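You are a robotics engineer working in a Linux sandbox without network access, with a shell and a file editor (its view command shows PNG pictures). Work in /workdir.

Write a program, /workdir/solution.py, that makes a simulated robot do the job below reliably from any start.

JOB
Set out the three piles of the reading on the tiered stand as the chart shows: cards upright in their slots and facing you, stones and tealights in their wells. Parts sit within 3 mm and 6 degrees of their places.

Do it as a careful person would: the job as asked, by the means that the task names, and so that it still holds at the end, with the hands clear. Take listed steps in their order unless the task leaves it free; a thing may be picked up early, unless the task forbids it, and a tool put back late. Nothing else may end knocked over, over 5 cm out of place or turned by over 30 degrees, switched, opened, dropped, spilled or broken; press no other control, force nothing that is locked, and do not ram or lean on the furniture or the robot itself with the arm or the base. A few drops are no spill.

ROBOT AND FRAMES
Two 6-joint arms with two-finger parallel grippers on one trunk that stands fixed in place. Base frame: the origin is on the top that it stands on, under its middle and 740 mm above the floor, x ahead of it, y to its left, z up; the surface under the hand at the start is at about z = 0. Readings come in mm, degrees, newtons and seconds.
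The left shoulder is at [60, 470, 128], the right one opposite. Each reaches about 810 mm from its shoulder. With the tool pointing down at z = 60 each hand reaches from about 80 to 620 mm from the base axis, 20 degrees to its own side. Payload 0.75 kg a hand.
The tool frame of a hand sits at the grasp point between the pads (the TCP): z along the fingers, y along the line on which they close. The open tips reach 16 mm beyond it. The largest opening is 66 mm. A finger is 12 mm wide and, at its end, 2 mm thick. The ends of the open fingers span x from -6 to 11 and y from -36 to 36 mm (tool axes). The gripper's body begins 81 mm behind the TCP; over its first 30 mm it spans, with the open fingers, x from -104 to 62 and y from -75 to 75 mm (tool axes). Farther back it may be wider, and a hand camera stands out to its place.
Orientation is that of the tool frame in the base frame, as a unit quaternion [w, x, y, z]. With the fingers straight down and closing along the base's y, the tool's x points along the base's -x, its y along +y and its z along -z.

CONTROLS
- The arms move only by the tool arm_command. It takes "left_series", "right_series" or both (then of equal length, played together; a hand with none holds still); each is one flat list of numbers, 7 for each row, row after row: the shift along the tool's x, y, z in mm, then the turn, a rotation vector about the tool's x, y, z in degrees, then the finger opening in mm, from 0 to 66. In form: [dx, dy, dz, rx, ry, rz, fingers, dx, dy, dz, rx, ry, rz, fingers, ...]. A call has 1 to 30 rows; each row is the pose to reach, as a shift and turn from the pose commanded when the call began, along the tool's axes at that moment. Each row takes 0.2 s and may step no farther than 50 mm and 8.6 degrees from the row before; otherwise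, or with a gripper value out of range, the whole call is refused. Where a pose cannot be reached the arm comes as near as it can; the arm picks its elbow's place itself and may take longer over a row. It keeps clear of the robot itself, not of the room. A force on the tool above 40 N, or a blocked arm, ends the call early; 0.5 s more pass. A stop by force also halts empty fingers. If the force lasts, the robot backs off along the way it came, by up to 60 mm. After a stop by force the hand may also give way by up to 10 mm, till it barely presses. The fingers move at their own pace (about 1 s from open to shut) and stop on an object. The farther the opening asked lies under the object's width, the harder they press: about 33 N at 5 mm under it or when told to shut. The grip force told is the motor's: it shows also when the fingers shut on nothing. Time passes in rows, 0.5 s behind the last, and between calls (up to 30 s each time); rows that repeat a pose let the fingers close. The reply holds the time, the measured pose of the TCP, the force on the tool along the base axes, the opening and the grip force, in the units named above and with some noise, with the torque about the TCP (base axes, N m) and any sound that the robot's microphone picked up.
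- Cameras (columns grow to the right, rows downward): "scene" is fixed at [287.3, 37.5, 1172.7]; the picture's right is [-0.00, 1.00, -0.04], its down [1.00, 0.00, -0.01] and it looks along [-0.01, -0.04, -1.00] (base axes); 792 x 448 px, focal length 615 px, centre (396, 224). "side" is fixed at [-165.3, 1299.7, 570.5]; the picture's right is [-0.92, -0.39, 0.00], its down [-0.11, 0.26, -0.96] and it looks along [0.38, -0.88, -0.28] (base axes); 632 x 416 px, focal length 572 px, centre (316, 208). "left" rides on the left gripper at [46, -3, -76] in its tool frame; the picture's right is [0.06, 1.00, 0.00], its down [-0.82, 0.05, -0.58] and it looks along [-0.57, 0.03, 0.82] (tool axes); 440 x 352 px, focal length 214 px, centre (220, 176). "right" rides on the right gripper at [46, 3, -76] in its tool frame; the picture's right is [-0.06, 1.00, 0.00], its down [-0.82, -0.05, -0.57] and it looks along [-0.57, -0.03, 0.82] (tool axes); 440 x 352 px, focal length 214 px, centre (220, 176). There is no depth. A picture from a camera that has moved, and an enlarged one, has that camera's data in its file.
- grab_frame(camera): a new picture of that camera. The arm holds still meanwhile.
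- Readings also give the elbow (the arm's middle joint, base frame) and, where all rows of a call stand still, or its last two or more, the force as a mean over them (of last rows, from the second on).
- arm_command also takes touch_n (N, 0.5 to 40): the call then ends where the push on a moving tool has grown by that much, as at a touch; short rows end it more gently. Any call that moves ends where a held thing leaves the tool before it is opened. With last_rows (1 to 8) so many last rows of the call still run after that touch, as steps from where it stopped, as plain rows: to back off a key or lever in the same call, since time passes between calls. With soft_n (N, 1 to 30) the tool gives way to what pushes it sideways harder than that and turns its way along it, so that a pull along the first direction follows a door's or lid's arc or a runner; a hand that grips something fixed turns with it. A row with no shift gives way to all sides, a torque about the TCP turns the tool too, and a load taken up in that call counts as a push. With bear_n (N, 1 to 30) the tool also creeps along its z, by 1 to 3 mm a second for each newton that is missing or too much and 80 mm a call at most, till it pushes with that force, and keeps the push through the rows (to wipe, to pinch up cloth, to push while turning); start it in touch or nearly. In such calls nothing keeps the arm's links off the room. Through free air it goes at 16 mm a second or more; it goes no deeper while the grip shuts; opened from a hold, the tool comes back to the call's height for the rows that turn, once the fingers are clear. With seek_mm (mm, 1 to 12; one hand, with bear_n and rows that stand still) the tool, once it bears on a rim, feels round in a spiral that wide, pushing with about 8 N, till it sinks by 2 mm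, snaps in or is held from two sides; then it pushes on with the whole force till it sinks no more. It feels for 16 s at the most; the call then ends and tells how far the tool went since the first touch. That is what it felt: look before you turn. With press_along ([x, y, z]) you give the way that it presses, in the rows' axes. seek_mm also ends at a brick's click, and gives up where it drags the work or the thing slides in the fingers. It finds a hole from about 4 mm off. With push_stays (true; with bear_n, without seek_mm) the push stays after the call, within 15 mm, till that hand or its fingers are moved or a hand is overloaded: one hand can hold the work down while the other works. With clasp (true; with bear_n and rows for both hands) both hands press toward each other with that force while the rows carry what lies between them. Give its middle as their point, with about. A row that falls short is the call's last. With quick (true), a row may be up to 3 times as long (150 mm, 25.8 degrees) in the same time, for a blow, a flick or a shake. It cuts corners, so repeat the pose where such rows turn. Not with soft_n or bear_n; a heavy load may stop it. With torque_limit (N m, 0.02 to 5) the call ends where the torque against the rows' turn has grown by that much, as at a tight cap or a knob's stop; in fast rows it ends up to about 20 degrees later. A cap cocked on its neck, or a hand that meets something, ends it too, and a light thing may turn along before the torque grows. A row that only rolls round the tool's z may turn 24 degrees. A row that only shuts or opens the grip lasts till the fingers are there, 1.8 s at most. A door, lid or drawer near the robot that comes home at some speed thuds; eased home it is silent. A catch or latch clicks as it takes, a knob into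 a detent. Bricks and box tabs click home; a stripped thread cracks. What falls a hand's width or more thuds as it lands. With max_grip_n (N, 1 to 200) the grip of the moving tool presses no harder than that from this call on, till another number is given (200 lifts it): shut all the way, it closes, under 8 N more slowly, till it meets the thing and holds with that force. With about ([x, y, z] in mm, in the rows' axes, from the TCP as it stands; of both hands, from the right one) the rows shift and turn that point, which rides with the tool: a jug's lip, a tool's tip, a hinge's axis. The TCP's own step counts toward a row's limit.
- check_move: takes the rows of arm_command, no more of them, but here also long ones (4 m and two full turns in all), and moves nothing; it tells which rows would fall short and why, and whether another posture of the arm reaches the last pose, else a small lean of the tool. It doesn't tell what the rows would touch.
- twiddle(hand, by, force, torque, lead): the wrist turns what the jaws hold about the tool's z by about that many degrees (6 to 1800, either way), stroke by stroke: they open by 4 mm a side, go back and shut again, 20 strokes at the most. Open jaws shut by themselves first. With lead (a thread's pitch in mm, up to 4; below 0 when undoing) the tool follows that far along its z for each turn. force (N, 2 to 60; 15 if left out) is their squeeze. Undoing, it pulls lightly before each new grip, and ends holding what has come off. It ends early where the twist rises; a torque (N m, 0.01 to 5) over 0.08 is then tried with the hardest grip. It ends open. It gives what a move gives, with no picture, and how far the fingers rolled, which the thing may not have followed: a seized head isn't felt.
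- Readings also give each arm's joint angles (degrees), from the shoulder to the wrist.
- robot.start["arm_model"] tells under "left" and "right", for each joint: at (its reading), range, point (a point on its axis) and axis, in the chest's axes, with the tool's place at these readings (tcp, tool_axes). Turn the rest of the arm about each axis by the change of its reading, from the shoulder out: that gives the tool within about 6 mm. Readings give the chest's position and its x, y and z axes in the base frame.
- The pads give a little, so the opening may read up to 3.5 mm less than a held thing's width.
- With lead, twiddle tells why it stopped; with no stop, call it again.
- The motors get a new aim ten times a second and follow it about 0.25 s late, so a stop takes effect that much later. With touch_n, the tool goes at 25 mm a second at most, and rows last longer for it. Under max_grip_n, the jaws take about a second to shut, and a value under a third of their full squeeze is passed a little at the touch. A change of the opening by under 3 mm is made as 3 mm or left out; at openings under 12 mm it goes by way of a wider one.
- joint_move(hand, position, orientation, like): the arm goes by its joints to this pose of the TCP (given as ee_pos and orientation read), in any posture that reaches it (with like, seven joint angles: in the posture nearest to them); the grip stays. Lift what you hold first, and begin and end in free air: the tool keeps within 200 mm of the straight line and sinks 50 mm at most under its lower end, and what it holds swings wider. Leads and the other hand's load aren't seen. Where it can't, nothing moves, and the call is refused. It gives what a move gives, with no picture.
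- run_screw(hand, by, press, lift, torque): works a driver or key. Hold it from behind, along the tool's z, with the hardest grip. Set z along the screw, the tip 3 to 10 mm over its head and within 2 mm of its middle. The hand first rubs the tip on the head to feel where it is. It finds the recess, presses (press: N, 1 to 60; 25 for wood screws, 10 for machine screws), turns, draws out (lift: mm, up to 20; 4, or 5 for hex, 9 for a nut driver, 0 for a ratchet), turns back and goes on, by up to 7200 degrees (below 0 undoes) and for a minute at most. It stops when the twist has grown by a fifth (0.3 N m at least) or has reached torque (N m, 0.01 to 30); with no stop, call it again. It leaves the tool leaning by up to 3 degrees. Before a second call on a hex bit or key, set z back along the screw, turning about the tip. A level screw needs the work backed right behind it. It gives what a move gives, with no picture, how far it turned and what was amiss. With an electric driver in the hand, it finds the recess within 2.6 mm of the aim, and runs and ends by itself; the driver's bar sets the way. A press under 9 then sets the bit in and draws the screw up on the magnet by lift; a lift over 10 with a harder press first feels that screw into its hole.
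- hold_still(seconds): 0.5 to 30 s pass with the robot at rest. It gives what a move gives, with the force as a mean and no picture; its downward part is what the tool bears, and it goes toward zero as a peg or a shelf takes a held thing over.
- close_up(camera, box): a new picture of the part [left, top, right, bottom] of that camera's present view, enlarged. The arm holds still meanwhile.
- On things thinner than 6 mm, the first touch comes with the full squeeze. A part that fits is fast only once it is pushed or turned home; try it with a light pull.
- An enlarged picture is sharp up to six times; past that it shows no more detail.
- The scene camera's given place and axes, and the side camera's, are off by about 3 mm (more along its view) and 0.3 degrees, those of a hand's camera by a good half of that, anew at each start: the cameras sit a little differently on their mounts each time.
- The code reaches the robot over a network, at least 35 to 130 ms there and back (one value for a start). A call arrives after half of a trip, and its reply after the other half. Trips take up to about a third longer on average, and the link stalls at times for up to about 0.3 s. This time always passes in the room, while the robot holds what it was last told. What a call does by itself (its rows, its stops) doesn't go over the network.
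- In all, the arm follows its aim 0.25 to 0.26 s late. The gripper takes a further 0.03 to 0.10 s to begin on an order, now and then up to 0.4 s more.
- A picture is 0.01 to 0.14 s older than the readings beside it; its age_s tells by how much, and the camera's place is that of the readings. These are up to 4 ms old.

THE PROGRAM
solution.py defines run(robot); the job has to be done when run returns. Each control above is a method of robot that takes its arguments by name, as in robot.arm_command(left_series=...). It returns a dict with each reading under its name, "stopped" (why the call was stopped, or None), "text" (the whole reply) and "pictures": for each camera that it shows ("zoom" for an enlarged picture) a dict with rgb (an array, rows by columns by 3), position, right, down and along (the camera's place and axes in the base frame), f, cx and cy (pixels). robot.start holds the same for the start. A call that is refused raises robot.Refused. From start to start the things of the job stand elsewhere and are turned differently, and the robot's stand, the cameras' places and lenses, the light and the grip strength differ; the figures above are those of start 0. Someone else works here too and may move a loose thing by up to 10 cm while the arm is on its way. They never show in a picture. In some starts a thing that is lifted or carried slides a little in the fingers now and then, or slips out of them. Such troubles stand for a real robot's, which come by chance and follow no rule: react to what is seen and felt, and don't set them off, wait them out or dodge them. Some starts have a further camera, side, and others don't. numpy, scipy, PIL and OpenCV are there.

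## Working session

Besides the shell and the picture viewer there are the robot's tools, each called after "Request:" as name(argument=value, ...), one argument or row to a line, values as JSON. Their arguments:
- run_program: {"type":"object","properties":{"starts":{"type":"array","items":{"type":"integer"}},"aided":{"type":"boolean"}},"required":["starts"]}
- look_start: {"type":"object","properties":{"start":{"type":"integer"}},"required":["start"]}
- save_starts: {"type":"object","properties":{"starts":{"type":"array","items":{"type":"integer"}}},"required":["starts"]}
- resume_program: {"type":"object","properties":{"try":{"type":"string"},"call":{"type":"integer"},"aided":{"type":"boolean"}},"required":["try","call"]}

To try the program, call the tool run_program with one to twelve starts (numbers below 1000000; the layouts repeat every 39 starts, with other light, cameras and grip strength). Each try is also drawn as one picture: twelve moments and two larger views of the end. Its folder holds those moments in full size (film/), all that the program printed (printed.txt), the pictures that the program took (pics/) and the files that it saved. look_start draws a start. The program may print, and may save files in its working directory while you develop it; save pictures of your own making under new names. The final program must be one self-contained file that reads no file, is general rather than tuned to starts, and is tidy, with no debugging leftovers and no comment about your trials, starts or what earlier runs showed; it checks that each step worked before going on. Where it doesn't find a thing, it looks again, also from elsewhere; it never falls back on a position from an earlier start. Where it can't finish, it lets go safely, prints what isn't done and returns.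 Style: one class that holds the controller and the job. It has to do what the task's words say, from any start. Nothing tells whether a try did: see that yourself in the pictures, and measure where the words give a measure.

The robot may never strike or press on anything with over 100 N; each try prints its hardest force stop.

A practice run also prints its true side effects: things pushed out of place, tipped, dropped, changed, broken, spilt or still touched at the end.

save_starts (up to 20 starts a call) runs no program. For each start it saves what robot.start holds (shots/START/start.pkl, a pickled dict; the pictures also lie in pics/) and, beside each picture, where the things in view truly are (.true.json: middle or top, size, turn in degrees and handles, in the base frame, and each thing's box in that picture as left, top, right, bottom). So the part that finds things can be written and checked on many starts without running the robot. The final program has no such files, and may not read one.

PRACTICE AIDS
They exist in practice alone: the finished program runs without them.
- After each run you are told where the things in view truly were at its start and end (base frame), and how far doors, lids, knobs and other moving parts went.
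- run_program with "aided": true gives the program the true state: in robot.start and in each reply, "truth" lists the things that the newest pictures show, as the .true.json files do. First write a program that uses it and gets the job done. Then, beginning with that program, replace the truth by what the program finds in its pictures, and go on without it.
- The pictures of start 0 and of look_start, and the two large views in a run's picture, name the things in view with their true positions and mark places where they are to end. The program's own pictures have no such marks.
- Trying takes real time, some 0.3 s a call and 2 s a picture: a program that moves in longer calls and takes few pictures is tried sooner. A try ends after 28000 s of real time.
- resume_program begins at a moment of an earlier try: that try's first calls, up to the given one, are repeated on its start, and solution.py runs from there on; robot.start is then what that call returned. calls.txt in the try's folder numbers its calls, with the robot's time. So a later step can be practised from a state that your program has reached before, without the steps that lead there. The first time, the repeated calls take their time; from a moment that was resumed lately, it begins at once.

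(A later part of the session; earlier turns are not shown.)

```bash
cd /workdir && cat src/d_motion.py
```

```text
# --------------------------------------------------------------------------
# The controller and the job

# What is unknown about an arm, and by how much: joint offsets, shoulder place,
# camera mount (shift, turn) and how the joints give under their load.
UNKNOWNS = np.r_[1.5, 1.5, 1.5, 3, 3, 3, 8, 8, 4, 1.5, 1.5, 1.5, 0.2, 0.2, 0.2,
                 0.01, 0.35, 0.3, 0.2, 0.2, 0.01]
# Lines of sight of a hand's camera, in tool axes: over the open fingers, and between them.
SIGHTS = unit([(-0.16, 0.0, 1.0), (-0.36, 0.0, 1.0)])
# Rough mm of hand travel for a degree of each joint.
TRAVEL = np.array([8.0, 8.0, 6.0, 4.0, 4.0, 3.0])
# Handling: the middle of the pads in the tool's frame, where they take a thing,
# how far the fingers open beyond it, and how high it is lifted.
PAD = np.array([1.0, 0.0, 8.0])
GRIP_HEIGHT = {"card": CARD_HEIGHT - 14, "stone": 21.0, "tealight": 15.0}
OPEN_BY, LET_GO_BY = 15.0, 11.0
PICK_RISE, PUT_RISE = 45.0, 28.0
# What it costs, in the planner's units, to set a thing down on the way.
STOPOVER_COST = 7.0


class Reading:
    """Drives both arms and lays out the reading."""

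    def __init__(self, robot):
        self.robot = robot
        self.arms = [self.new_arm(name, side) for name, side in (("left", 1), ("right", -1))]
        self.stand = self.chart = self.scene_pose = None
        self.things, self.racks, self.greys = [], [], {}
        self.surveyed = False
        self.random = np.random.default_rng(0)
        self.take(robot.start)
        for arm in self.arms:
            arm.mount = invert(arm.read) @ given_pose(robot.start["pictures"][arm.name])
            arm.asked = arm.width

    def new_arm(self, name, side):
        start = self.robot.start
        shoulder = np.add(start["chest position"], start["arm_model"][name]["point"][1])
        return Record(name=name, side=side, base=shoulder, shoulder=shoulder, held=None,
                      error=np.zeros(len(UNKNOWNS)), sightings=[], command=None,
                      goal=None, lean=np.zeros(6), adrift=True)

    def other(self, arm):
        return self.arms[arm is self.arms[0]]

    # ---- readings

    def take(self, reply):
        """Keep the readings of a reply."""
        for arm in self.arms:
            if arm.name + "_ee_pos" in reply:
                w, x, y, z = reply[arm.name + "_orientation"]
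                arm.read = frame(reply[arm.name + "_ee_pos"],
                                 Rotation.from_quat([x, y, z, w]).as_matrix())
                arm.joints = reply[arm.name + "_joint angles"]
                arm.width, arm.squeeze = reply[arm.name + "_width"], reply[arm.name + "_grip_force"]
            self.correct(arm)
        return reply

    def correct(self, arm):
        """Work out an arm's true angles and tool pose from its readings."""
        arm.read_q = inverse(arm.base, arm.read)
        arm.shoulder = arm.base + arm.error[6:9]
        arm.q = arm.read_q + self.offsets(arm.error, arm.read_q)
        arm.tool = forward(arm.shoulder, arm.q)

    @staticmethod
    def offsets(error, q):
        return error[:6] + error[15:] * joint_loads(q)

    def camera_pose(self, arm, error, read_q):
        tool = forward(arm.base + error[6:9], read_q + self.offsets(error, read_q))
        return tool @ nudged(arm.mount, error[9:15])

    # ---- the room

    def hand_balls(self, arm, width=None):
        balls = gripper_balls(arm.width if width is None else width, 6.0)
        if arm.held is None:
            return balls
        load = thing_balls(arm.held.kind)
        return np.vstack([balls, np.c_[place(invert(arm.grip), load[:, :3]), load[:, 3]]])

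    def balls_now(self, arm):
        return arm_balls(arm.shoulder, arm.q[None], self.hand_balls(arm))[0]

    def furniture(self):
        """The solids that block a view."""
        solids = stand_solids(self.stand) if self.stand is not None else []
        if self.chart is not None:
            half = CHART_WIDTH / 2 + 2
            solids.append(solid(self.chart, (0, -half, -12), (12, half, CHART_HEIGHT + 2)))
        return solids + [solid(rack, (-10, -57, -10), (10, 57, RACK_DEPTH)) for rack in self.racks]

    def loose(self, skip=()):
        carried = [arm.held for arm in self.arms]
        return [thing_solid(thing.kind, thing.pose,
                            0.0 if thing.exact or thing.kind == "card" else 5.0)
                for thing in self.things
                if thing.pose is not None and not any(thing is s for s in (*skip, *carried))]

    def blockers(self, skip=()):
        return self.furniture() + self.loose(skip)

    def ground(self):
        """The table and the mat on it."""
        solids = [solid(frame(), (-400, -900, -99), (900, 900, 0))]
        if self.stand is not None:
            solids.append(solid(self.stand, (MAT_FRONT, -MAT_HALF_WIDTH, -9),
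                                (MAT_BACK, MAT_HALF_WIDTH, MAT_TOP)))
        return solids

    def obstacles(self, skip=()):
        world = frame()
        solids = [solid(world, (-52, -52, 0), (52, 52, 1200), True),
                  solid(world, (-400, -52, 0), (0, 52, 1200)),
                  solid(world, (725, -900, 0), (900, 900, 1200)),
                  solid(world, (-400, -900, 0), (900, -635, 1200)),
                  solid(world, (-400, 790, 0), (900, 900, 1200))]
        solids += [solid(frame(arm.shoulder * [1, 1, 0]), (-r, -r, 0), (r, r, top), True)
                   for arm in self.arms for r, top in ((112, 22), (62, 170))]
        return solids + self.ground() + self.blockers(skip) + self.unexplored(skip)

    def unexplored(self, wanted):
        """Room that counts as filled: the table's far ends, unless a wanted thing lies
        there, and wherever the chart and the cards may be while they are not yet found."""
        solids = []
        if self.chart is None:
            solids.append(solid(frame((490, 0, 0), turn(1, 25.0)), (0, -420, 0), (99, 420, 320)))
        if not self.surveyed:
            return solids + [solid(frame(), (150, -560, 0), (520, 560, 160))]
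        for side in (-1, 1):
            end = solid(self.stand @ frame((160, side * 660, 0)), (-160, -140, 0), (160, 140, 72))
            spots = [[(*thing.pose[:3, 3], 30)] for thing in wanted if thing.pose is not None]
            if not spots or clearance(np.array(spots), [end]).min() > 0:
                solids.append(end)
        return solids

    def gaps(self, arm, q, hand_balls, solids):
        """An arm's clearance from the solids and the other arm, at each row of angles."""
        balls = arm_balls(arm.shoulder, np.atleast_2d(q), hand_balls)
        return np.minimum(clearance(balls[:, :-3], solids),
                          ball_clearance(balls, self.balls_now(self.other(arm))) - 8)

    # ---- moving

    def anchor(self, arm, rise=0.0):
        """Make the commanded pose known by naming one outright."""
        arm.adrift = False
        self.assume_command(arm)
        for lift in (rise, 0.0):
            pose = shifted(arm.command, lift * UP)
            x, y, z, w = Rotation.from_matrix(pose[:3, :3]).as_quat().tolist()
            try:
                self.take(self.robot.joint_move(hand=arm.name, position=pose[:3, 3].tolist(),
                                                orientation=[w, x, y, z], like=arm.joints))
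            except self.robot.Refused:
                continue
            arm.command, arm.goal = pose, arm.q
            return

    def assume_command(self, arm):
        arm.command = forward(arm.base, arm.read_q - droop(arm.q))
        arm.goal, arm.lean = arm.q, np.zeros(6)

    def send(self, arm, poses):
        """Command some poses in one call."""
        rows = [[*difference(arm.command, pose), arm.asked] for pose in poses]
        reply = self.take(self.robot.arm_command(
            **{arm.name + "_series": np.round(rows, 4).ravel().tolist()}))
        arm.command = poses[-1]
        if reply["stopped"]:
            for each in self.arms:
                self.assume_command(each)
                each.adrift = True
            raise Trouble(f"the {arm.name} arm was {reply['stopped']}")

    def play(self, arm, path, width=None):
        """Run through rows of true angles, leading each joint by its droop and friction."""
        if arm.adrift:
            self.anchor(arm)
        arm.asked = arm.asked if width is None else float(width)
        poses = [arm.command]
        for q in path:
            arm.lean = np.clip(0.5 * arm.lean + (q - arm.goal) / 0.08, -1, 1)
            arm.goal = q
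            pose = forward(arm.base, q - self.offsets(arm.error, q - arm.error[:6]) - droop(q)
                           + friction(q) * arm.lean)
            step = difference(poses[-1], pose)
            parts = int(max(np.linalg.norm(step[:3]) / 49, np.linalg.norm(step[3:]) / 8.4)) + 1
            poses += [nudged(poses[-1], step * i / parts) for i in range(1, parts)] + [pose]
        for first in range(1, len(poses), 30):
            self.send(arm, poses[first:first + 30])

    @staticmethod
    def eased(length, pace):
        """Shares of a way for each row, starting and ending slowly."""
        rows = int(np.ceil(np.pi / 2 * length / pace)) + 1
        return (1 - np.cos(np.pi * np.arange(1, rows + 1) / rows)) / 2

    def route(self, arm, target, width, margin=14.0):
        """Way points in joint space that keep clear of everything."""
        hand, solids = self.hand_balls(arm, max(width, arm.width)), self.obstacles()
        ends = np.array([arm.q, target])
        nodes = [ends]
        tools = forward(arm.shoulder, ends)
        nodes += [inverse(arm.shoulder, shifted(tools, rise * UP)) for rise in (35, 80, 140)]
        blend = self.random.uniform(-0.1, 1.1, (90, 1))
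        nodes.append(ends[0] + blend * (ends[1] - ends[0]) + [0, -12, 0, 0, 0, 0]
                     + self.random.normal(size=(90, 6)) * [12, 14, 18, 10, 10, 10])
        nodes = np.vstack(nodes)
        usable = in_range(nodes) & (self.gaps(arm, nodes, hand, solids) > margin)
        usable[:2] = True
        nodes = nodes[usable]
        end_gaps = self.gaps(arm, ends, hand, solids)
        lengths = np.linalg.norm((nodes[:, None] - nodes) * TRAVEL, axis=-1)
        costs, checked = lengths + 120, np.zeros(lengths.shape, bool)
        for _ in range(250):
            _, before = dijkstra(costs, indices=1, return_predecessors=True)
            if before[0] < 0:
                break
            way = [0]
            while way[-1] != 1:
                way.append(before[way[-1]])
            for i, j in zip(way, way[1:]):
                if checked[i, j]:
                    continue
                q = np.linspace(nodes[i], nodes[j], int(lengths[i, j] / 14) + 2)
                away = np.linalg.norm((q[:, None] - ends) * TRAVEL, axis=-1)
                wanted = np.minimum(margin, (end_gaps - 2 + 0.1 * away).min(1))
                if (self.gaps(arm, q, hand, solids) < wanted).any():
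                    costs[i, j] = costs[j, i] = 0
                    break
                checked[i, j] = checked[j, i] = True
            else:
                return nodes[way]
        if margin > 8:
            return self.route(arm, target, width, margin - 3)
        raise Trouble(f"the {arm.name} arm finds no free way")

    def travel(self, arm, target, width=None):
        """Go through free air to these joint angles."""
        width = arm.asked if width is None else width
        way, path = self.route(arm, target, width), []
        for a, b in zip(way, way[1:]):
            poses = forward(arm.shoulder, np.linspace(a, b, 6))
            steps = np.array([difference(*pair) for pair in zip(poses, poses[1:])])
            length = max(np.linalg.norm(steps[:, :3], axis=1).sum(),
                         5.5 * np.linalg.norm(steps[:, 3:], axis=1).sum())
            path += list(a + self.eased(length, 44)[:, None] * (b - a))
        self.play(arm, path, width)
        if np.linalg.norm((arm.q - target) * TRAVEL) > 12:
            self.anchor(arm)
            self.play(arm, np.linspace(arm.q, target, 4)[1:])

    def line(self, arm, start, end, pace):
        """Rows of joint angles for a straight way between two tool poses."""
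        step = difference(start, end)
        length = max(np.linalg.norm(step[:3]), 3 * np.linalg.norm(step[3:]))
        return inverse(arm.shoulder, np.array([nudged(start, share * step)
                                               for share in self.eased(length, pace)]))

    def glide(self, arm, pose, pace=14.0, width=None):
        """Go straight to a tool pose."""
        self.play(arm, self.line(arm, forward(arm.shoulder, arm.goal), pose, pace), width)

    def shift(self, arm, step, wrist=0.0):
        """Go straight on by a step from where the tool is, keeping its trim."""
        path = self.line(arm, arm.tool, shifted(arm.tool, step), 5.0)
        self.play(arm, path + arm.goal - arm.q + wrist)

    @staticmethod
    def wrist_step(arm, pose, point, within):
        """A step of the joints that brings a point of the tool's frame plumb over where it is
        in that tool pose, or None if it is there.  The big joints stick and jump, so this is
        left to the wrist."""
        def misses(q):
            tool = forward(arm.shoulder, q)
            return np.r_[(place(tool, point) - place(pose, point))[:2] / within,
                         rotation_vector(tool[:3, :3] @ pose[:3, :3].T)[2] / 1.2]

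        miss = misses(arm.q)
        if np.linalg.norm(miss) < 1:
            return None
        slopes = np.transpose([misses(arm.q + d) - miss for d in 0.01 * np.eye(6)[3:]]) / 0.01
        step = np.linalg.solve(slopes.T @ slopes + 0.05 * np.eye(3), -slopes.T @ miss)
        return np.r_[0, 0, 0, np.clip(0.7 * step, -2, 2)]

    def trim(self, arm, pose, point, within=0.8):
        """Bring a point of the tool's frame plumb over where it is in that tool pose."""
        arm.goal = np.r_[arm.q[:3], arm.goal[3:]]
        for attempt in range(5):
            step = self.wrist_step(arm, pose, point, within * (1 + 0.15 * attempt))
            if step is None:
                break
            self.play(arm, [arm.goal + step])

    def set_fingers(self, arm, width):
        if arm.adrift:
            self.anchor(arm)
        arm.asked = float(width)
        self.send(arm, [arm.command] * 2)

    def relax(self, arm):
        """Stop pressing on whatever the hand touches."""
        arm.goal, arm.lean = arm.q, np.zeros(6)
        self.play(arm, [arm.goal])

    def park(self, arm):
        rest = np.array([-8.0 * arm.side, -28, 105, 0, 100, -8.0 * arm.side])
        if np.abs(arm.q - rest).max() > 6:
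            self.travel(arm, rest)
```

```bash
cd /workdir && cat src/e_look.py
```

```text
    # ---- looking

    def view(self, picture, arm):
        pose = self.camera_pose(arm, arm.error, arm.read_q) if arm else self.scene_pose
        balls = [arm_balls(a.shoulder, a.q[None], gripper_balls(a.width))[0] for a in self.arms]
        view = make_view(picture, given_pose(picture) if pose is None else pose, np.vstack(balls))
        view.camera = arm.name if arm else "scene"
        return view

    def look(self, arm=None):
        """A picture from an arm's camera, or else from the scene camera."""
        camera = arm.name if arm else "scene"
        return self.view(self.robot.grab_frame(camera=camera)["pictures"][camera], arm)

    def zoom(self, arm, points, most=6.0):
        """An enlarged picture of the part of a camera's view that holds these points."""
        camera = arm.name if arm else "scene"
        whole = self.view(self.robot.start["pictures"][camera], arm)
        pixels = np.clip(project(whole, np.asarray(points, float)), 0, whole.size)
        scale = np.clip((np.ptp(pixels, axis=0) / whole.size).max(), 1 / most, 1)
        size = np.ceil(scale * whole.size / 2) * 2
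        corner = np.clip((pixels.min(0) + pixels.max(0) - size) // 2, 0, whole.size - size)
        box = np.r_[corner, corner + size].astype(int).tolist()
        view = self.view(self.robot.close_up(camera=camera, box=box)["pictures"]["zoom"], arm)
        view.zoom = view.f / whole.f
        return view

    def vantage(self, arm, points, wishes, distances, yaws=range(-180, 180, 30), skip=()):
        """Joint angles from which the camera has these points in plain view, or None.

        wishes are directions to look in and distances how far off, the best first.
        """
        points = np.atleast_2d(points)
        rank, distance, yaw, aim = [a.ravel() for a in np.meshgrid(
            range(len(wishes)), np.array(distances, float), yaws, range(len(SIGHTS)))]
        sight = unit(wishes)[rank]
        axes = pointing_down(yaw)
        axes = swing((axes @ SIGHTS[aim, :, None])[..., 0], sight) @ axes
        eyes = (points.min(0) + points.max(0)) / 2 - distance[:, None] * sight
        tools = frame(eyes - axes @ arm.mount[:3, 3], axes)
        q = inverse(arm.shoulder, tools)
        cost = (np.minimum(0.4 * rank, 0.8 + 0.1 * rank) + np.abs(distance - distances[0]) / 80
                + np.linalg.norm((q - arm.q) * TRAVEL, axis=1) / 700 + 0.3 * aim
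                + np.maximum(0, 45 - q[:, 2]) / 30)
        usable = np.flatnonzero(in_range(q))
        if len(usable):
            gaps = self.gaps(arm, q[usable], self.hand_balls(arm, WIDEST), self.obstacles())
            usable = usable[gaps > 16]
        view = self.view(self.robot.start["pictures"][arm.name], arm)
        blockers, others = self.blockers(skip), self.balls_now(self.other(arm))
        own, best = gripper_balls(WIDEST), (np.inf, None)
        for i in usable[np.argsort(cost[usable])]:
            if cost[i] > best[0]:
                break
            view.pose = tools[i] @ arm.mount
            view.balls = np.vstack([others, np.c_[place(tools[i], own[:, :3]), own[:, 3]]])
            missed = 1 - (seen(view, points, blockers) & in_picture(view, points, 12)).mean()
            if missed < 0.7 and cost[i] + 12 * missed < best[0]:
                best = cost[i] + 12 * missed, q[i]
        return best[1]

    def face(self, arm, points, wishes, distances, **options):
        """Bring an arm's camera to where it sees these points; False if there is no way."""
        q = self.vantage(arm, points, wishes, distances, **options)
        if q is not None:
            self.travel(arm, q, WIDEST)
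        return q is not None

    def ahead(self, *directions):
        """Directions of the stand's frame, in the base frame."""
        return np.array(directions, float) @ self.stand[:3, :3].T

    # ---- calibration

    def steady(self, view, doubt=0.25, also=()):
        """Correct a view's camera pose by what it shows of the stand."""
        fit = resect(view, moved_edges(self.stand, stand_edges()), self.blockers() + list(also),
                     doubt)
        self.fitted("stand", view, None, fit)
        if fit.count >= 12 and fit.share > 0.45:
            view.pose = fit.pose
        return fit

    def sight_stand(self, arm):
        """Find the stand in the arm's picture and refine what is known of the arm."""
        view = self.look(arm)
        fit = self.steady(view, (7.5, 3, 3, 1.5, 1)[min(len(arm.sightings), 4)])
        if fit.count < 50 or fit.share < 0.5:
            return None
        slack = np.diag(np.square([0.2] * 3 + [0.05] * 3))
        spread = np.linalg.inv(fit.information / 2 + 1e-6 * np.eye(6)) + slack
        arm.sightings.append(Record(read_q=arm.read_q, pose=fit.pose,
                                    weight=np.linalg.cholesky(np.linalg.inv(spread)).T))

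        def misses(error):
            parts = [s.weight @ difference(s.pose, self.camera_pose(arm, error, s.read_q))
                     for s in arm.sightings]
            return np.concatenate([part / (1 + part @ part / 40) ** 0.25 for part in parts]
                                  + [error / UNKNOWNS])

        before = arm.q
        arm.error = least_squares(misses, arm.error, x_scale=UNKNOWNS, max_nfev=25).x
        self.correct(arm)
        arm.goal = arm.goal + arm.q - before
        return view

    def calibrate(self, arm):
        """Look at the stand from many postures, to learn where the arm truly is."""
        side, views = arm.side, []
        forth, across = self.ahead((1, 0, 0), (0, -side, 0))
        postures = [((-10, 60), 0.2 * across, 330, 0), ((0, 110), 0.1 * across, 270, -80),
                    ((0, 110), 0.3 * across, 270, 80), ((0, -60), 0.9 * across, 280, 90),
                    ((0, -20), 0.6 * across, 260, -90), ((0, 60), 0.7 * forth, 270, 0),
                    ((-30, 130), -0.3 * forth, 260, -30), ((-20, -90), 1.3 * across, 260, -90)]
        for attempt in range(2):
            for (x, y), slant, distance, yaw in postures:
                wishes = [slant + more * across - UP for more in (0, 0.2, 0.45, 0.8)]
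                if self.face(arm, place(self.stand, (x, side * y, 70)), wishes,
                             distance + 25 * attempt + np.array([0, 30, 60]), yaws=[side * yaw]):
                    views.append(self.sight_stand(arm))
            views = [view for view in views if view is not None]
            if len(views) >= 6:
                break
        if len(views) < 4:
            raise Trouble(f"the {arm.name} camera cannot make out the stand")
        self.learn_grey(views)

    def learn_grey(self, views):
        """Take a camera's colour cast from the grey mat."""
        points = plan_grid(np.arange(-108, 150, 8.0), np.arange(-280, 280, 8.0), MAT_TOP)
        points, solids = place(self.stand, points.reshape(-1, 3)), stand_solids(self.stand)
        points = points[clearance(np.c_[points, np.full(len(points), 6.0)][:, None], solids) > 0]
        self.greys[views[0].camera] = hue(np.vstack(
            [colours_at(view, points)[seen(view, points, solids)] for view in views]))

    # ---- the survey

    def survey(self):
        """Find the stand and the chart, read the chart, and find the cards and parts."""
        for arm in self.arms:
            self.anchor(arm, 30.0)
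        for arm in self.arms:
            self.park(arm)
            self.set_fingers(arm, 0.0)
            arm.idle_squeeze = arm.squeeze
            self.set_fingers(arm, WIDEST)
        self.find_furniture()
        for arm in self.arms:
            self.calibrate(arm)
            if not self.things:
                self.read_chart(arm)
            if self.things:
                self.find_cards(arm, arm.side, 0)
            self.park(arm)
        if not self.things:
            raise Trouble("the chart cannot be read")
        for attempt in range(4):
            for arm in self.arms:
                if self.missing(cards=True):
                    self.find_cards(arm, arm.side if attempt < 3 else -arm.side, attempt)
                    self.park(arm)
        self.surveyed = True
        self.find_parts()

    def missing(self, cards):
        return [thing for thing in self.things
                if thing.pose is None and (thing.kind == "card") == cards]

    def find_furniture(self):
        for attempt in range(3):
            view = self.look()
            stand, fit = find_stand(view)
            view.pose = stand @ invert(fit.pose) @ view.pose
            chart = find_chart(view, stand)
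            if fit.share > 0.55 and chart.share > 0.5:
                self.stand, self.chart, self.scene_pose = stand, chart.pose, view.pose
                self.learn_grey([view])
                return
            for arm in self.arms:
                self.travel(arm, arm.q + [6 * arm.side, -8, 0, 0, 0, 0])
        raise Trouble("the stand or the chart is not to be seen")

    def read_chart(self, arm):
        """Learn from the chart which card and which parts go where."""
        faces, spots = {}, {}
        for attempt in range(3):
            for piles in ((0, 1, 2),) if attempt == 0 else ((0,), (1,), (2,)):
                if all((step, pile) in faces and (kind, pile) in spots
                       for pile in piles for step in range(3) for kind in WELLS):
                    continue
                ys = [CHART_COLUMNS[pile] + y for pile in piles for y in (24, -24)]
                points = place(self.chart, [(-2, y - 45 * (z < 50), z) for y in ys
                                            for z in (25, 60, 160, 260)])
                wishes = self.ahead(*[(1, -arm.side * k, -0.6 - 0.3 * attempt)
                                      for k in (0.2, 0.4, 0.6, 0.9)])
                if not self.face(arm, points, wishes, (380, 430, 480, 330)):
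                    continue
                fit = fit_edges([self.look(arm)], chart_edges(), self.chart, (9, 9, 6, 1, 1, 2),
                                (12, 8, 6, 4, 3, 2), tolerance=1.0)
                if fit.share > 0.55:
                    self.chart = fit.pose
                    self.read_piles(arm, piles, faces, spots)
        if len(faces) < 9 or len(spots) < 6:
            return
        self.things = [Record(kind="card", name=f"the {STEP_NAMES[step]} card of pile {pile + 1}",
                              face=face, edges=face_edges(face), goal=self.slot(step, pile))
                       for (step, pile), face in faces.items()]
        for kind in WELLS:
            names = [key for key in PART_COLOURS if key[1] == kind]
            unlike = [[np.linalg.norm(spots[kind, pile] - PART_COLOURS[key]) for key in names]
                      for pile in range(3)]
            self.things += [Record(kind=kind, colour=names[i][0], goal=self.well(kind, pile),
                                   name=f"the {names[i][0]} {kind} of pile {pile + 1}")
                            for pile, i in zip(*linear_sum_assignment(unlike))]
        for thing in self.things:
            vars(thing).update(pose=None, exact=False, done=False, false_leads=[])

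    def read_piles(self, arm, piles, faces, spots):
        """Add the pictures of some piles' cards and the colours of their parts."""
        views = [self.zoom(arm, place(self.chart, box_corners((0, CHART_COLUMNS[pile] - 22, z),
                                                              (0, 50, half))))
                 for pile in piles for z, half in ((72, 53), (191, 69))]
        fit = fit_edges(views, chart_edges(), self.chart, (2, 2, 2, 0.3, 0.2, 0.2), (8, 5, 4, 3),
                        tolerance=1.2)
        for view, pile in product(views, piles if fit.share > 0.5 else ()):
            for step in range(3):
                points = thumbnail_points(fit.pose, step, pile)
                if seen(view, points[::14, ::12].reshape(-1, 3)).all():
                    faces.setdefault((step, pile), sample(view.rgb, project(view, points)))
            for kind, (across, up) in CHART_SPOTS.items():
                y = CHART_COLUMNS[pile]
                ring = place(fit.pose, turn(0, np.arange(0, 360, 30))[:, :, 1] * 6
                             + (0, y + across, up))
                paper = place(fit.pose, [(0, y - 29 + k, up) for k in (-2, 0, 2)])
                if seen(view, np.vstack([ring, paper])).all():
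                    spots[kind, pile] = hue(colours_at(view, ring)) - hue(colours_at(view, paper))

    def find_cards(self, arm, side, attempt):
        """Look for the missing cards in the holders on one side of the stand."""
        middle = self.stand @ frame(((35, -30, 90, 35)[attempt], side * 345, 0))
        points = place(middle, box_corners((0, 0, 135), (115, 55, 18)))
        slants = (0.3, 0.5, 0, -0.3, 0.8) if side == arm.side else (1.0, 1.3, 1.6)
        wishes = self.ahead(*[(1, side * k, -1.3) for k in slants])
        if not self.face(arm, points, wishes, (330, 370, 290, 410, 460)):
            return
        view, cards = self.zoom(arm, points, 1.3), self.missing(cards=True)
        found = find_faces(view, [card.face for card in cards], middle)
        for (score, pose), card in sorted(zip(found, cards), key=lambda pair: -pair[0][0]):
            others = [other.pose for other in self.things if other.pose is not None]
            if score > 0.72 and all(np.linalg.norm((other - pose)[:3, 3] * [1, 0.2, 1]) > 14
                                    for other in others):
                card.pose = pose
        poses = [None if card.pose is None else
                 self.fit_card(view, card, card.pose, (5, 5, 0.5, 0.2, 0.7, 3), 4) for card in cards]
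        for card, pose in zip(cards, poses):
            card.pose, card.exact = pose, pose is not None
            if card.exact:
                self.racks.append(frame(pose[:3, 3], turn(2, heading(pose))))

    def fit_card(self, view, card, pose, spread, reach=8):
        """The pose of a card in a view, or None; it is within about spread of this pose."""
        solids = self.blockers([card])
        _, shift = best_shift(view, moved_edges(pose, card.edges), solids, reach)
        depth = (middle_of("card", pose) - view.pose[:3, 3]) @ view.pose[:3, 2]
        fit = fit_edges([view], card.edges, pose, spread, (5, 4, 3, 2, 2), solids, 0.9,
                        start=shifted(pose, view.pose[:3, :2] @ shift * depth / view.f))
        self.fitted("card", view, card, fit)
        return fit.pose if fit.share > 0.5 and fit.count >= 20 else None

    def fitted(self, *what):
        pass

    def see_card(self, arm, card, seat):
        """Measure how a card stands, on or near a seat, from where the arm's camera is."""
        view = self.look(arm)
        self.steady(view, 0.5)
        pose = self.fit_card(view, card, seat, (3, 4, 4, 3, 4, 2), 12)
        if pose is not None and abs(pose[2, 3] - seat[2, 3]) < 3 and abs(pose[2, 1]) < 0.03:
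            on_slot = any(seat is thing.goal.pose or np.allclose(seat, thing.goal.pose, atol=0.1)
                          for thing in self.things)
            pose = self.fit_card(view, card, seat, (0.5 if on_slot else 3, 1.5, 0.5, 0.1, 4, 0.7), 12)
        card.exact = pose is not None
        card.pose = seat if pose is None else pose

    def measure_card(self, arm, card):
        """Look at the head of a standing card from close by."""
        seat = frame(card.pose[:3, 3], turn(2, heading(card.pose)))
        points = place(card.pose, [(-3, y, z) for y in (-40, 0, 40) for z in (95, 118, 140)])
        wishes = self.ahead(*[(1, -arm.side * across, -down) for down in (1.4, 2.0, 1.0)
                              for across in (0, 0.5, -0.5, 1.0)])
        if self.face(arm, points, wishes, (210, 250, 300), skip=[card]):
            self.see_card(arm, card, seat)
            if not card.exact:
                card.pose = None
                raise Trouble(f"{card.name} is not where it was")

    # ---- finding the stones and the tealights

    def classify(self, view):
        if not hasattr(view, "classes"):
            covers = [place(card.pose, box_corners((0, 0, 80), (3, 52, 66)))
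                      for card in self.things if card.kind == "card" and card.pose is not None]
            covers.append(place(self.chart, box_corners((0, 0, 162), (1, 214, 144))))
            view.classes = colour_classes(view, self.greys[view.camera], covers)

    def blobs(self, view, part):
        self.classify(view)
        return [blob for blob in find_blobs(view, part, self.ground() + stand_solids(self.stand))
                if all(np.linalg.norm(blob.point - lead) > 20 for lead in part.false_leads)]

    def spot_parts(self, view):
        """Give a rough place to each part that is missing or has been moved."""
        for part in self.things:
            if part.kind == "card" or any(part is arm.held for arm in self.arms):
                continue
            blobs = self.blobs(view, part)
            if part.pose is not None:
                middle = middle_of(part.kind, part.pose)
                if any(np.linalg.norm(project(view, middle) - blob.pixel) * np.linalg.norm(
                        middle - view.pose[:3, 3]) / view.f < 12 for blob in blobs):
                    continue
                gone = seen(view, box_corners(middle + 6 * UP, 6), self.blockers([part])).all()
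                blobs = [blob for blob in blobs if gone and blob.flaw < 0.8
                         and np.linalg.norm(blob.point - middle) < 150]
            if blobs and blobs[0].flaw < 1.2:
                part.pose = pose_about(part.kind, blobs[0].point)
                part.exact = part.done = False

    def find_parts(self):
        """Look over the table, from above and then by hand, till no part is missing."""
        self.spot_parts(self.look())
        tour = [(190, 120), (60, 245), (220, 320), (-130, 200), (60, 470), (-150, 30), (170, -20),
                (-60, 450)]
        for (x, y), arm in product(tour, self.arms):
            if not self.missing(cards=False):
                break
            self.park(self.other(arm))
            wishes = self.ahead(*[(a, -arm.side * b, -1) for a, b in
                                  ((0, 0), (0.25, 0), (0, 0.3), (0.3, 0.4), (0.5, 0), (0, 0.8))])
            if self.face(arm, place(self.stand, box_corners((x, arm.side * y, 20), (60, 60, 0))),
                         wishes, (330, 290, 380)):
                self.spot_parts(self.look(arm))

    def close_views(self, arm, part):
        """Two enlarged views of a part and its neighbours, from well apart."""
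        views = []
        for _ in range(3):
            middle = middle_of(part.kind, part.pose)
            wishes = [-UP] + [slant * axes[:, 0] - UP for slant in (0.35, 0.7, 1.1)
                              for axes in turn(2, np.arange(0, 360, 45))]
            wishes = [wish for wish in wishes
                      if all(angle_between(wish, middle - view.pose[:3, 3]) > 30 for view in views)]
            if len(views) == 2 or not self.face(arm, box_corners(middle + 4 * UP, 9), wishes,
                                                (200, 240, 290), skip=[part]):
                break
            view = self.zoom(arm, box_corners(middle, (50, 50, 10)), 2.3)
            if self.on_stand(middle):
                self.steady(view, 0.4)
            self.spot_parts(view)
            if self.blob_at(view, part, part.pose) is None:
                self.spot_parts(self.look(arm))
            else:
                views.append(view)
        return views

    def blob_at(self, view, part, pose):
        """The blob in a view that stands for a part at about this pose."""
        middle = middle_of(part.kind, pose)
        pixel, size = project(view, middle), np.linalg.norm(middle - view.pose[:3, 3]) / view.f
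        return next((blob for blob in self.blobs(view, part)
                     if np.linalg.norm(blob.pixel - pixel) * size < 25), None)

    def measure_part(self, part):
        """Find a part's exact pose from close by, and its neighbours' too."""
        middle = middle_of(part.kind, part.pose)
        for arm in sorted(self.arms, key=lambda arm: np.linalg.norm(arm.shoulder - middle)):
            self.park(self.other(arm))
            views = self.close_views(arm, part)
            for other in self.things:
                if other.kind != "card" and other.pose is not None and (
                        other is part or not other.exact):
                    blobs = [self.blob_at(view, other, other.pose) for view in views]
                    blobs = [blob for blob in blobs if blob is not None]
                    if len(blobs) == 2 or (blobs and other is part):
                        fit = fit_part(other.kind, blobs, self.blockers([other]))
                        self.fitted("part", blobs[0].view, other, fit)
                        if fit.share > 0.45 and fit.count >= 22 * len(blobs):
                            other.pose, other.exact = self.settled(other, fit.pose, blobs), True
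            if part.exact:
                return
            if views:
                part.false_leads.append(middle_of(part.kind, part.pose))
                break
        part.pose = None
        raise Trouble(f"{part.name} is not where it seemed to be")

    def settled(self, part, pose, blobs):
        """A measured pose, set true on the table or the mat where it nearly is."""
        middle, axis = middle_of(part.kind, pose), pose[:3, 2]
        if self.on_stand(middle):
            return pose
        if angle_between(axis, UP) < 8:
            axis, height = UP, HALF_SIZES[part.kind][2]
        elif part.kind == "stone" and abs(axis[2]) < 0.1:
            axis, height = axis * [1, 1, 0], HALF_SIZES[part.kind][0]
        else:
            return pose
        x, y, z = place(invert(self.stand), middle)
        inside = min(x - MAT_FRONT, MAT_BACK - x, MAT_HALF_WIDTH - abs(y))
        level = MAT_TOP * (inside + z - height > MAT_TOP / 2)
        if z - height > level + 6:
            return pose
        resting = pose_about(part.kind, np.r_[middle[:2], level + height], axis)
        upward = np.abs(resting[2, :3])
        return fit_edges([blob.view for blob in blobs], partial(outline_edges, part.kind), resting,
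                         np.r_[6 * (1 - upward), 4 * upward] + 0.02, (10, 6, 4, 4),
                         self.blockers([part]), 2.0, aim=0.25).pose

    def on_stand(self, point):
        x, y, _ = place(invert(self.stand), point)
        return STAND_FRONT < x < STAND_BACK and abs(y) < STAND_HALF_WIDTH
```

```bash
cd /workdir && cat src/f_handle.py src/g_job.py
```

```text
    # ---- planning a carry

    def slot(self, step, pile):
        x = STEP_START + (step + 0.5) * STEP_DEPTH
        return Record(pose=self.stand @ frame((x, PILE_YS[pile], STEP_TOPS[step] - SLOT_DEPTH)),
                      depth=SLOT_DEPTH)

    def well(self, kind, pile):
        well = WELLS[kind]
        return Record(pose=self.stand @ frame((WELL_X, PILE_YS[pile] + well.y,
                                               TRAY_TOP - well.depth)), depth=well.depth)

    def stopovers(self, thing):
        """Free places where a thing can be set down, to be taken again in another way."""
        if thing.kind == "card":
            stops = [self.slot(step, pile) for step in range(3) for pile in range(3)]
        else:
            stops, (radius, _, half) = [], HALF_SIZES[thing.kind]
            for x, y, level in [(-160, y, 0) for y in (-130, 0, 130)] + [
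                    (0, y, MAT_TOP) for y in (-238, 238)]:
                spot = place(self.stand, (x, y, level))
                poses = [pose_about(thing.kind, spot + half * UP)]
                if thing.kind == "stone":
                    poses += [pose_about(thing.kind, spot + radius * UP, axes[:, 0])
                              for axes in turn(2, np.arange(0, 360, 45))]
                stops += [Record(pose=pose, depth=0.0) for pose in poses]
        middles = [[(*middle_of(thing.kind, stop.pose), 0)] for stop in stops]
        gaps = clearance(np.array(middles), self.loose([thing]))
        return [stop for stop, gap in zip(stops, gaps) if gap > (18 if stop.depth else 40)]

    @staticmethod
    def grips(kind):
        """Tool poses in a thing's frame, and a cost for each."""
        if kind == "card":
            tilt, yaw, across = [a.ravel() for a in np.meshgrid(
                np.arange(-50, 51, 10), (-90, 90), (-28, -14, 0, 14, 28))]
        else:
            tilt = np.arange(-120, 121, 7.5) if kind == "stone" else np.arange(-45, 46, 7.5)
            yaw = across = 0 * tilt
        axes = pointing_down(yaw, tilt)
        pads = np.c_[0 * across, across, 0 * across + GRIP_HEIGHT[kind]]
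        return frame(pads - axes @ PAD, axes), np.abs(across) / 40

    def reach_costs(self, arm, thing, pose, grips, open_by, rise):
        """Cost and tool pose of each grip on a thing at a pose, for each spin about its axis."""
        spins = frame(axes=turn(2, np.arange(0, 360, 360 if thing.kind == "card" else 15)))
        tools = pose @ spins[:, None] @ grips
        rises = np.array([0, 0.35, 1])[:, None, None, None] * rise * UP
        q = inverse(arm.shoulder, shifted(tools[None], rises))
        slant, askew = angle_between(tools[..., :3, 2], -UP), np.abs(tools[..., 2, 1])
        usable = in_range(q).all(0) & (np.ptp(q, axis=0).max(-1) < 30) & (slant < 70) & (askew < 0.5)
        gap = np.full(usable.shape, -1.0)
        if usable.any():
            hand = gripper_balls(2 * HALF_SIZES[thing.kind][0] + open_by, 6.0)
            balls = arm_balls(arm.shoulder, q[:, usable].reshape(-1, 6), hand)
            gap[usable] = clearance(balls[:, :-3], self.obstacles([thing])).reshape(3, -1).min(0)
        q = q[2]
        cost = (np.maximum(0, 7 - gap) ** 2 / 6 + np.maximum(0, 55 - q[..., 2]) ** 2 / 300
                + np.maximum(0, 40 - q[..., 4]) / 12 + (q[..., 3] / 90) ** 2
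                + (q[..., 5] / 170) ** 6 + 8 * askew + (slant / 48) ** 2)
        return np.where(gap > 0.8, cost, np.inf), tools

    def put_costs(self, arm, thing, target, grips):
        lift = min(target.depth, 6)
        costs, tools = self.reach_costs(arm, thing, shifted(target.pose, lift * UP), grips,
                                        LET_GO_BY, target.depth + PUT_RISE - lift)
        return costs, shifted(tools, -lift * UP)

    def plan(self, thing):
        """The next leg of a thing's best way to its goal: the arm, the grip and the target."""
        grips, own_costs = self.grips(thing.kind)
        picks = [self.reach_costs(arm, thing, thing.pose, grips, OPEN_BY, PICK_RISE)
                 for arm in self.arms]

        def costs_at(target):
            return np.array([self.put_costs(arm, thing, target, grips)[0].min(0)
                             for arm in self.arms])

        def leg(target, put_costs):
            costs = own_costs + np.array([costs.min(0) for costs, _ in picks]) + put_costs
            which, grip = np.unravel_index(costs.argmin(), costs.shape)
            spin = picks[which][0][:, grip].argmin()
            return Record(cost=costs.min(), arm=self.arms[which], target=target,
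                          grip=invert(thing.pose) @ picks[which][1][spin, grip])

        at_goal = costs_at(thing.goal)
        legs = [leg(thing.goal, at_goal)]
        if legs[0].cost > STOPOVER_COST:
            for stop in self.stopovers(thing):
                at_stop = costs_at(stop)
                legs.append(leg(stop, at_stop + STOPOVER_COST + (own_costs + at_stop + at_goal).min()))
        best = min(legs, key=lambda leg: leg.cost)
        return best if np.isfinite(best.cost) else None

    # ---- taking a thing

    def holding(self, arm):
        if arm.held.kind == "card":
            return arm.width < 4 and arm.squeeze > 1.12 * arm.idle_squeeze
        width = 2 * HALF_SIZES[arm.held.kind][0]
        return width - 7 < arm.width < width + 5

    def fit_near(self, view, part, pose, spread):
        """The fit of a part that is right before a hand's camera, or None."""
        self.classify(view)
        inside = paint(np.zeros(view.classes.shape, np.uint8), view,
                       place(pose, ring_points(part.kind)), 1) > 0
        own = inside & coloured_like(view, part)
        if own.sum() <= 0.2 * inside.sum():
            return None
        set_likeness(view, np.median(view.colours[own], axis=0))
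        scale = view.f / np.linalg.norm(middle_of(part.kind, pose) - view.pose[:3, 3])
        radii = np.maximum(2, scale * np.geomspace(2 * spread[0], 1.5, 5))
        fit = fit_edges([Record(**{**vars(view), "balls": ()})], partial(outline_edges, part.kind),
                        pose, spread, radii, self.blockers([part]), max(0.8, 0.45 * scale))
        self.fitted("near", view, part, fit)
        return fit if fit.share > 0.35 else None

    def pick(self, arm, thing, grip):
        """Take a thing and lift it clear."""
        self.park(self.other(arm))
        if thing.kind == "card":
            self.measure_card(arm, thing)
        self.travel(arm, inverse(arm.shoulder, shifted(thing.pose @ grip, PICK_RISE * UP)),
                    2 * HALF_SIZES[thing.kind][0] + OPEN_BY)
        if thing.kind != "card":
            self.aim_at(arm, thing)
        tool = thing.pose @ grip
        thing.exact = False
        self.glide(arm, tool, 10.0)
        self.trim(arm, tool, PAD, 1.0)
        inside = invert(arm.tool) @ thing.pose
        self.set_fingers(arm, 0.0)
        arm.held, arm.grip = thing, invert(squared(thing.kind, inside))
        self.stage("shut", arm)
        if not self.holding(arm):
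            raise Trouble(f"the fingers have missed {thing.name}")
        self.relax(arm)
        self.glide(arm, shifted(arm.tool, PICK_RISE * UP), 10.0)

    def stage(self, *what):
        pass

    def aim_at(self, arm, part):
        """From just above a part, make sure that it is there and take aim once more."""
        middle = middle_of(part.kind, part.pose)
        view = self.zoom(arm, box_corners(middle, 34), 2.0)
        fit = self.fit_near(view, part, part.pose, (4, 4, 4, 1, 1, 1))
        if fit is not None:
            step = on_level(view, project(view, middle_of(part.kind, fit.pose)), middle[2]) - middle
            if np.linalg.norm(step) < 9:
                part.pose = shifted(part.pose, step)
                return
        part.exact = False
        raise Trouble(f"{part.name} has been moved")

    # ---- setting a thing down

    def post_watcher(self, arm, target):
        """Bring the other hand's camera to where it sees a card go into a slot."""
        watcher = self.other(arm)
        points = place(target.pose, [(-3, y, z) for y in (-40, 0, 40) for z in (22, 70, 110, 150)])
        wishes = self.ahead(*[(1, arm.side * across, -down) for across, down in (
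            (1.3, 1.0), (1.0, 0.9), (1.7, 1.3), (1.3, 1.6), (0.7, 1.0), (1.0, 1.8), (0.3, 1.2))])
        return watcher if self.face(watcher, points, wishes, (280, 320, 250, 370)) else None

    def gauge(self, arm, watcher):
        """Measure how the load hangs in the hand, and where it is against the stand."""
        thing, pose = arm.held, arm.tool @ invert(arm.grip)
        if not self.holding(arm):
            raise Trouble(f"{thing.name} has slipped")
        if watcher is None:
            return
        view, load = self.look(watcher), [thing_solid(thing.kind, pose, 2.0)]
        if thing.kind == "card":
            self.steady(view, 0.6, load)
            pose = self.fit_card(view, thing, pose, (4, 8, 6, 4, 0.8, 0.8), 16)
            if pose is not None:
                arm.grip = arm.aim = invert(pose) @ arm.tool
        else:
            firm, loose = [self.fit_near(view, thing, pose, spread) for spread in (
                (1.2, 1.2, 1.2, 0.7, 0.7, 0.01), (5, 5, 5, 10, 10, 0.01))]
            fit = loose if loose and (not firm or loose.count > firm.count + 10) else firm
            pose = pose if fit is None else fit.pose
            before = invert(view.pose) @ pose
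            self.steady(view, 0.3, load)
            arm.grip, arm.aim = invert(pose) @ arm.tool, invert(view.pose @ before) @ arm.tool
        self.stage("gauged", arm)

    def hover(self, arm, watcher, pose):
        """Bring the load to a pose, correcting by sight."""
        for _ in range(4):
            self.glide(arm, pose @ arm.aim, 10.0)
            self.gauge(arm, watcher)
            miss = difference(pose, arm.tool @ invert(arm.aim))
            if np.linalg.norm(miss[:2]) < 3.5 and np.linalg.norm(miss[3:5]) < 2:
                return

    def lower(self, arm, pose, depth):
        """Lower the load till it bears; whether it has gone in, rather than on the rim.

        A card that stands free in its slot falls to a wide lean, so it is eased against
        one wall on the way down, where it then rests nearly upright.
        """
        tool, foot = pose @ arm.aim, invert(arm.aim)[:3, 3]

        def height():
            return place(arm.tool, foot)[2] - pose[2, 3]

        def lag():
            return (arm.tool - forward(arm.shoulder, arm.goal))[2, 3]

        self.shift(arm, (depth + 3.5 - height()) * UP)
        self.trim(arm, tool, foot, 0.6)
        wall = -np.sign(difference(tool @ invert(arm.aim), arm.tool @ invert(arm.aim))[4])
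        free, wrist = lag(), None
        for _ in range(16):
            before = height()
            self.shift(arm, -3.5 * UP, 0.0 if wrist is None else wrist)
            inside = height() < min(0.55 * depth, 5) or not depth
            self.stage("down", arm, height(), lag() - free)
            stalled = before - height() < 1.3 and lag() - free > (3.5 if inside else 7)
            if stalled or lag() - free > 10 or height() < -10:
                break
            if depth == SLOT_DEPTH and height() < depth - 4:
                wrist = self.wrist_step(arm, shifted(tool, 1.8 * wall * pose[:3, 0]), PAD, 0.7)
        return inside

    def put(self, arm, target):
        """Set the load down in a place, let go and draw back."""
        thing, arm.aim = arm.held, arm.grip
        costs, tools = self.put_costs(arm, thing, target, arm.grip[None])
        if not np.isfinite(costs.min()):
            raise Trouble(f"there is no way to set {thing.name} down as it is held")
        pose = tools[costs.argmin(), 0] @ invert(arm.grip)
        self.travel(arm, inverse(arm.shoulder,
                                 shifted(pose @ arm.grip, (target.depth + PUT_RISE) * UP)))
        watcher = self.post_watcher(arm, target) if thing.kind == "card" else arm
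        self.gauge(arm, watcher)
        for x, y in ((0, 0), (0, 0), (2, 0), (-2, 0), (0, 2), (0, -2), (3.5, 0), (-3.5, 0)):
            trial = shifted(pose, self.ahead((x, y, 0))[0])
            self.hover(arm, watcher, shifted(trial, (target.depth + 10) * UP))
            inside = self.lower(arm, trial, target.depth)
            self.relax(arm)
            if inside:
                break
            self.shift(arm, 8 * UP)
        else:
            self.shift(arm, PUT_RISE * UP)
            raise Trouble(f"{thing.name} does not go in")
        self.stage("seated", arm)
        self.set_fingers(arm, 2 * HALF_SIZES[thing.kind][0] + LET_GO_BY)
        arm.held, thing.pose = None, pose
        self.glide(arm, shifted(arm.tool, PICK_RISE * UP))
        if thing.kind == "card" and watcher is not None:
            self.see_card(watcher, thing, pose)
        self.stage("off", arm, thing)

    # ---- the job

    def in_place(self, thing):
        """Whether a thing has been seen to sit in its slot or well."""
        if thing.pose is None or not thing.exact:
            return False
        miss = middle_of(thing.kind, thing.pose) - middle_of(thing.kind, thing.goal.pose)
        tilt = angle_between(thing.pose[:3, 2], UP)
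        return np.linalg.norm(miss) < 2.6 and tilt < 5

    def locate(self, thing):
        """Make sure that a thing's exact pose is known."""
        if thing.kind == "card":
            if thing.pose is None:
                raise Trouble(f"{thing.name} is not to be seen")
            if not thing.exact:
                arm = self.nearest_arm(thing.pose)
                self.park(self.other(arm))
                self.measure_card(arm, thing)
            return
        if thing.pose is None:
            for arm in self.arms:
                self.park(arm)
            self.find_parts()
        if thing.pose is None:
            raise Trouble(f"{thing.name} is not to be seen")
        if not thing.exact:
            self.measure_part(thing)

    def nearest_arm(self, pose):
        return min(self.arms, key=lambda arm: np.linalg.norm(arm.shoulder - pose[:3, 3]))

    def carry(self, thing, leg):
        """Take a thing along one leg; if it will not go there, set it down elsewhere."""
        arm = leg.arm
        try:
            self.pick(arm, thing, leg.grip)
            for target in (leg.target, leg.target, *self.stopovers(thing)):
                try:
                    return self.put(arm, target)
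                except Trouble as trouble:
                    if arm.held is None or not self.holding(arm):
                        raise
                    print(trouble)
        finally:
            self.free_hand(arm)

    def free_hand(self, arm):
        """After a mishap, open an empty hand and draw it back."""
        if arm.adrift:
            self.anchor(arm)
        if arm.held is not None:
            thing, arm.held = arm.held, None
            thing.exact = False
            self.set_fingers(arm, 2 * HALF_SIZES[thing.kind][0] + OPEN_BY)
            self.glide(arm, shifted(arm.tool, PICK_RISE * UP))

    def bring(self, thing):
        """Bring a thing to its place, leg by leg, and see that it sits there."""
        for _ in range(6):
            try:
                self.locate(thing)
                thing.done = self.in_place(thing)
                leg = None if thing.done else self.plan(thing)
                self.stage("plan", leg, thing)
                if leg is None:
                    return
                self.carry(thing, leg)
            except Trouble as trouble:
                print(trouble)

    def in_turn(self):
        """What is left to do: the parts first, then the cards, the longest reach first."""
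        def rank(thing):
            if thing.pose is None:
                return 2, 0
            if thing.kind != "card":
                return 0, thing.pose[0, 3]
            return 1, -np.linalg.norm((self.nearest_arm(thing.pose).shoulder
                                       - thing.goal.pose[:3, 3])[:2])

        return sorted((thing for thing in self.things if not thing.done), key=rank)

    def lay_out(self):
        self.survey()
        for _ in range(3):
            for thing in self.in_turn():
                self.bring(thing)
        for arm in self.arms:
            self.park(arm)
        for thing in self.in_turn():
            print(f"Not done: {thing.name}")


def run(robot):
    Reading(robot).lay_out()
```

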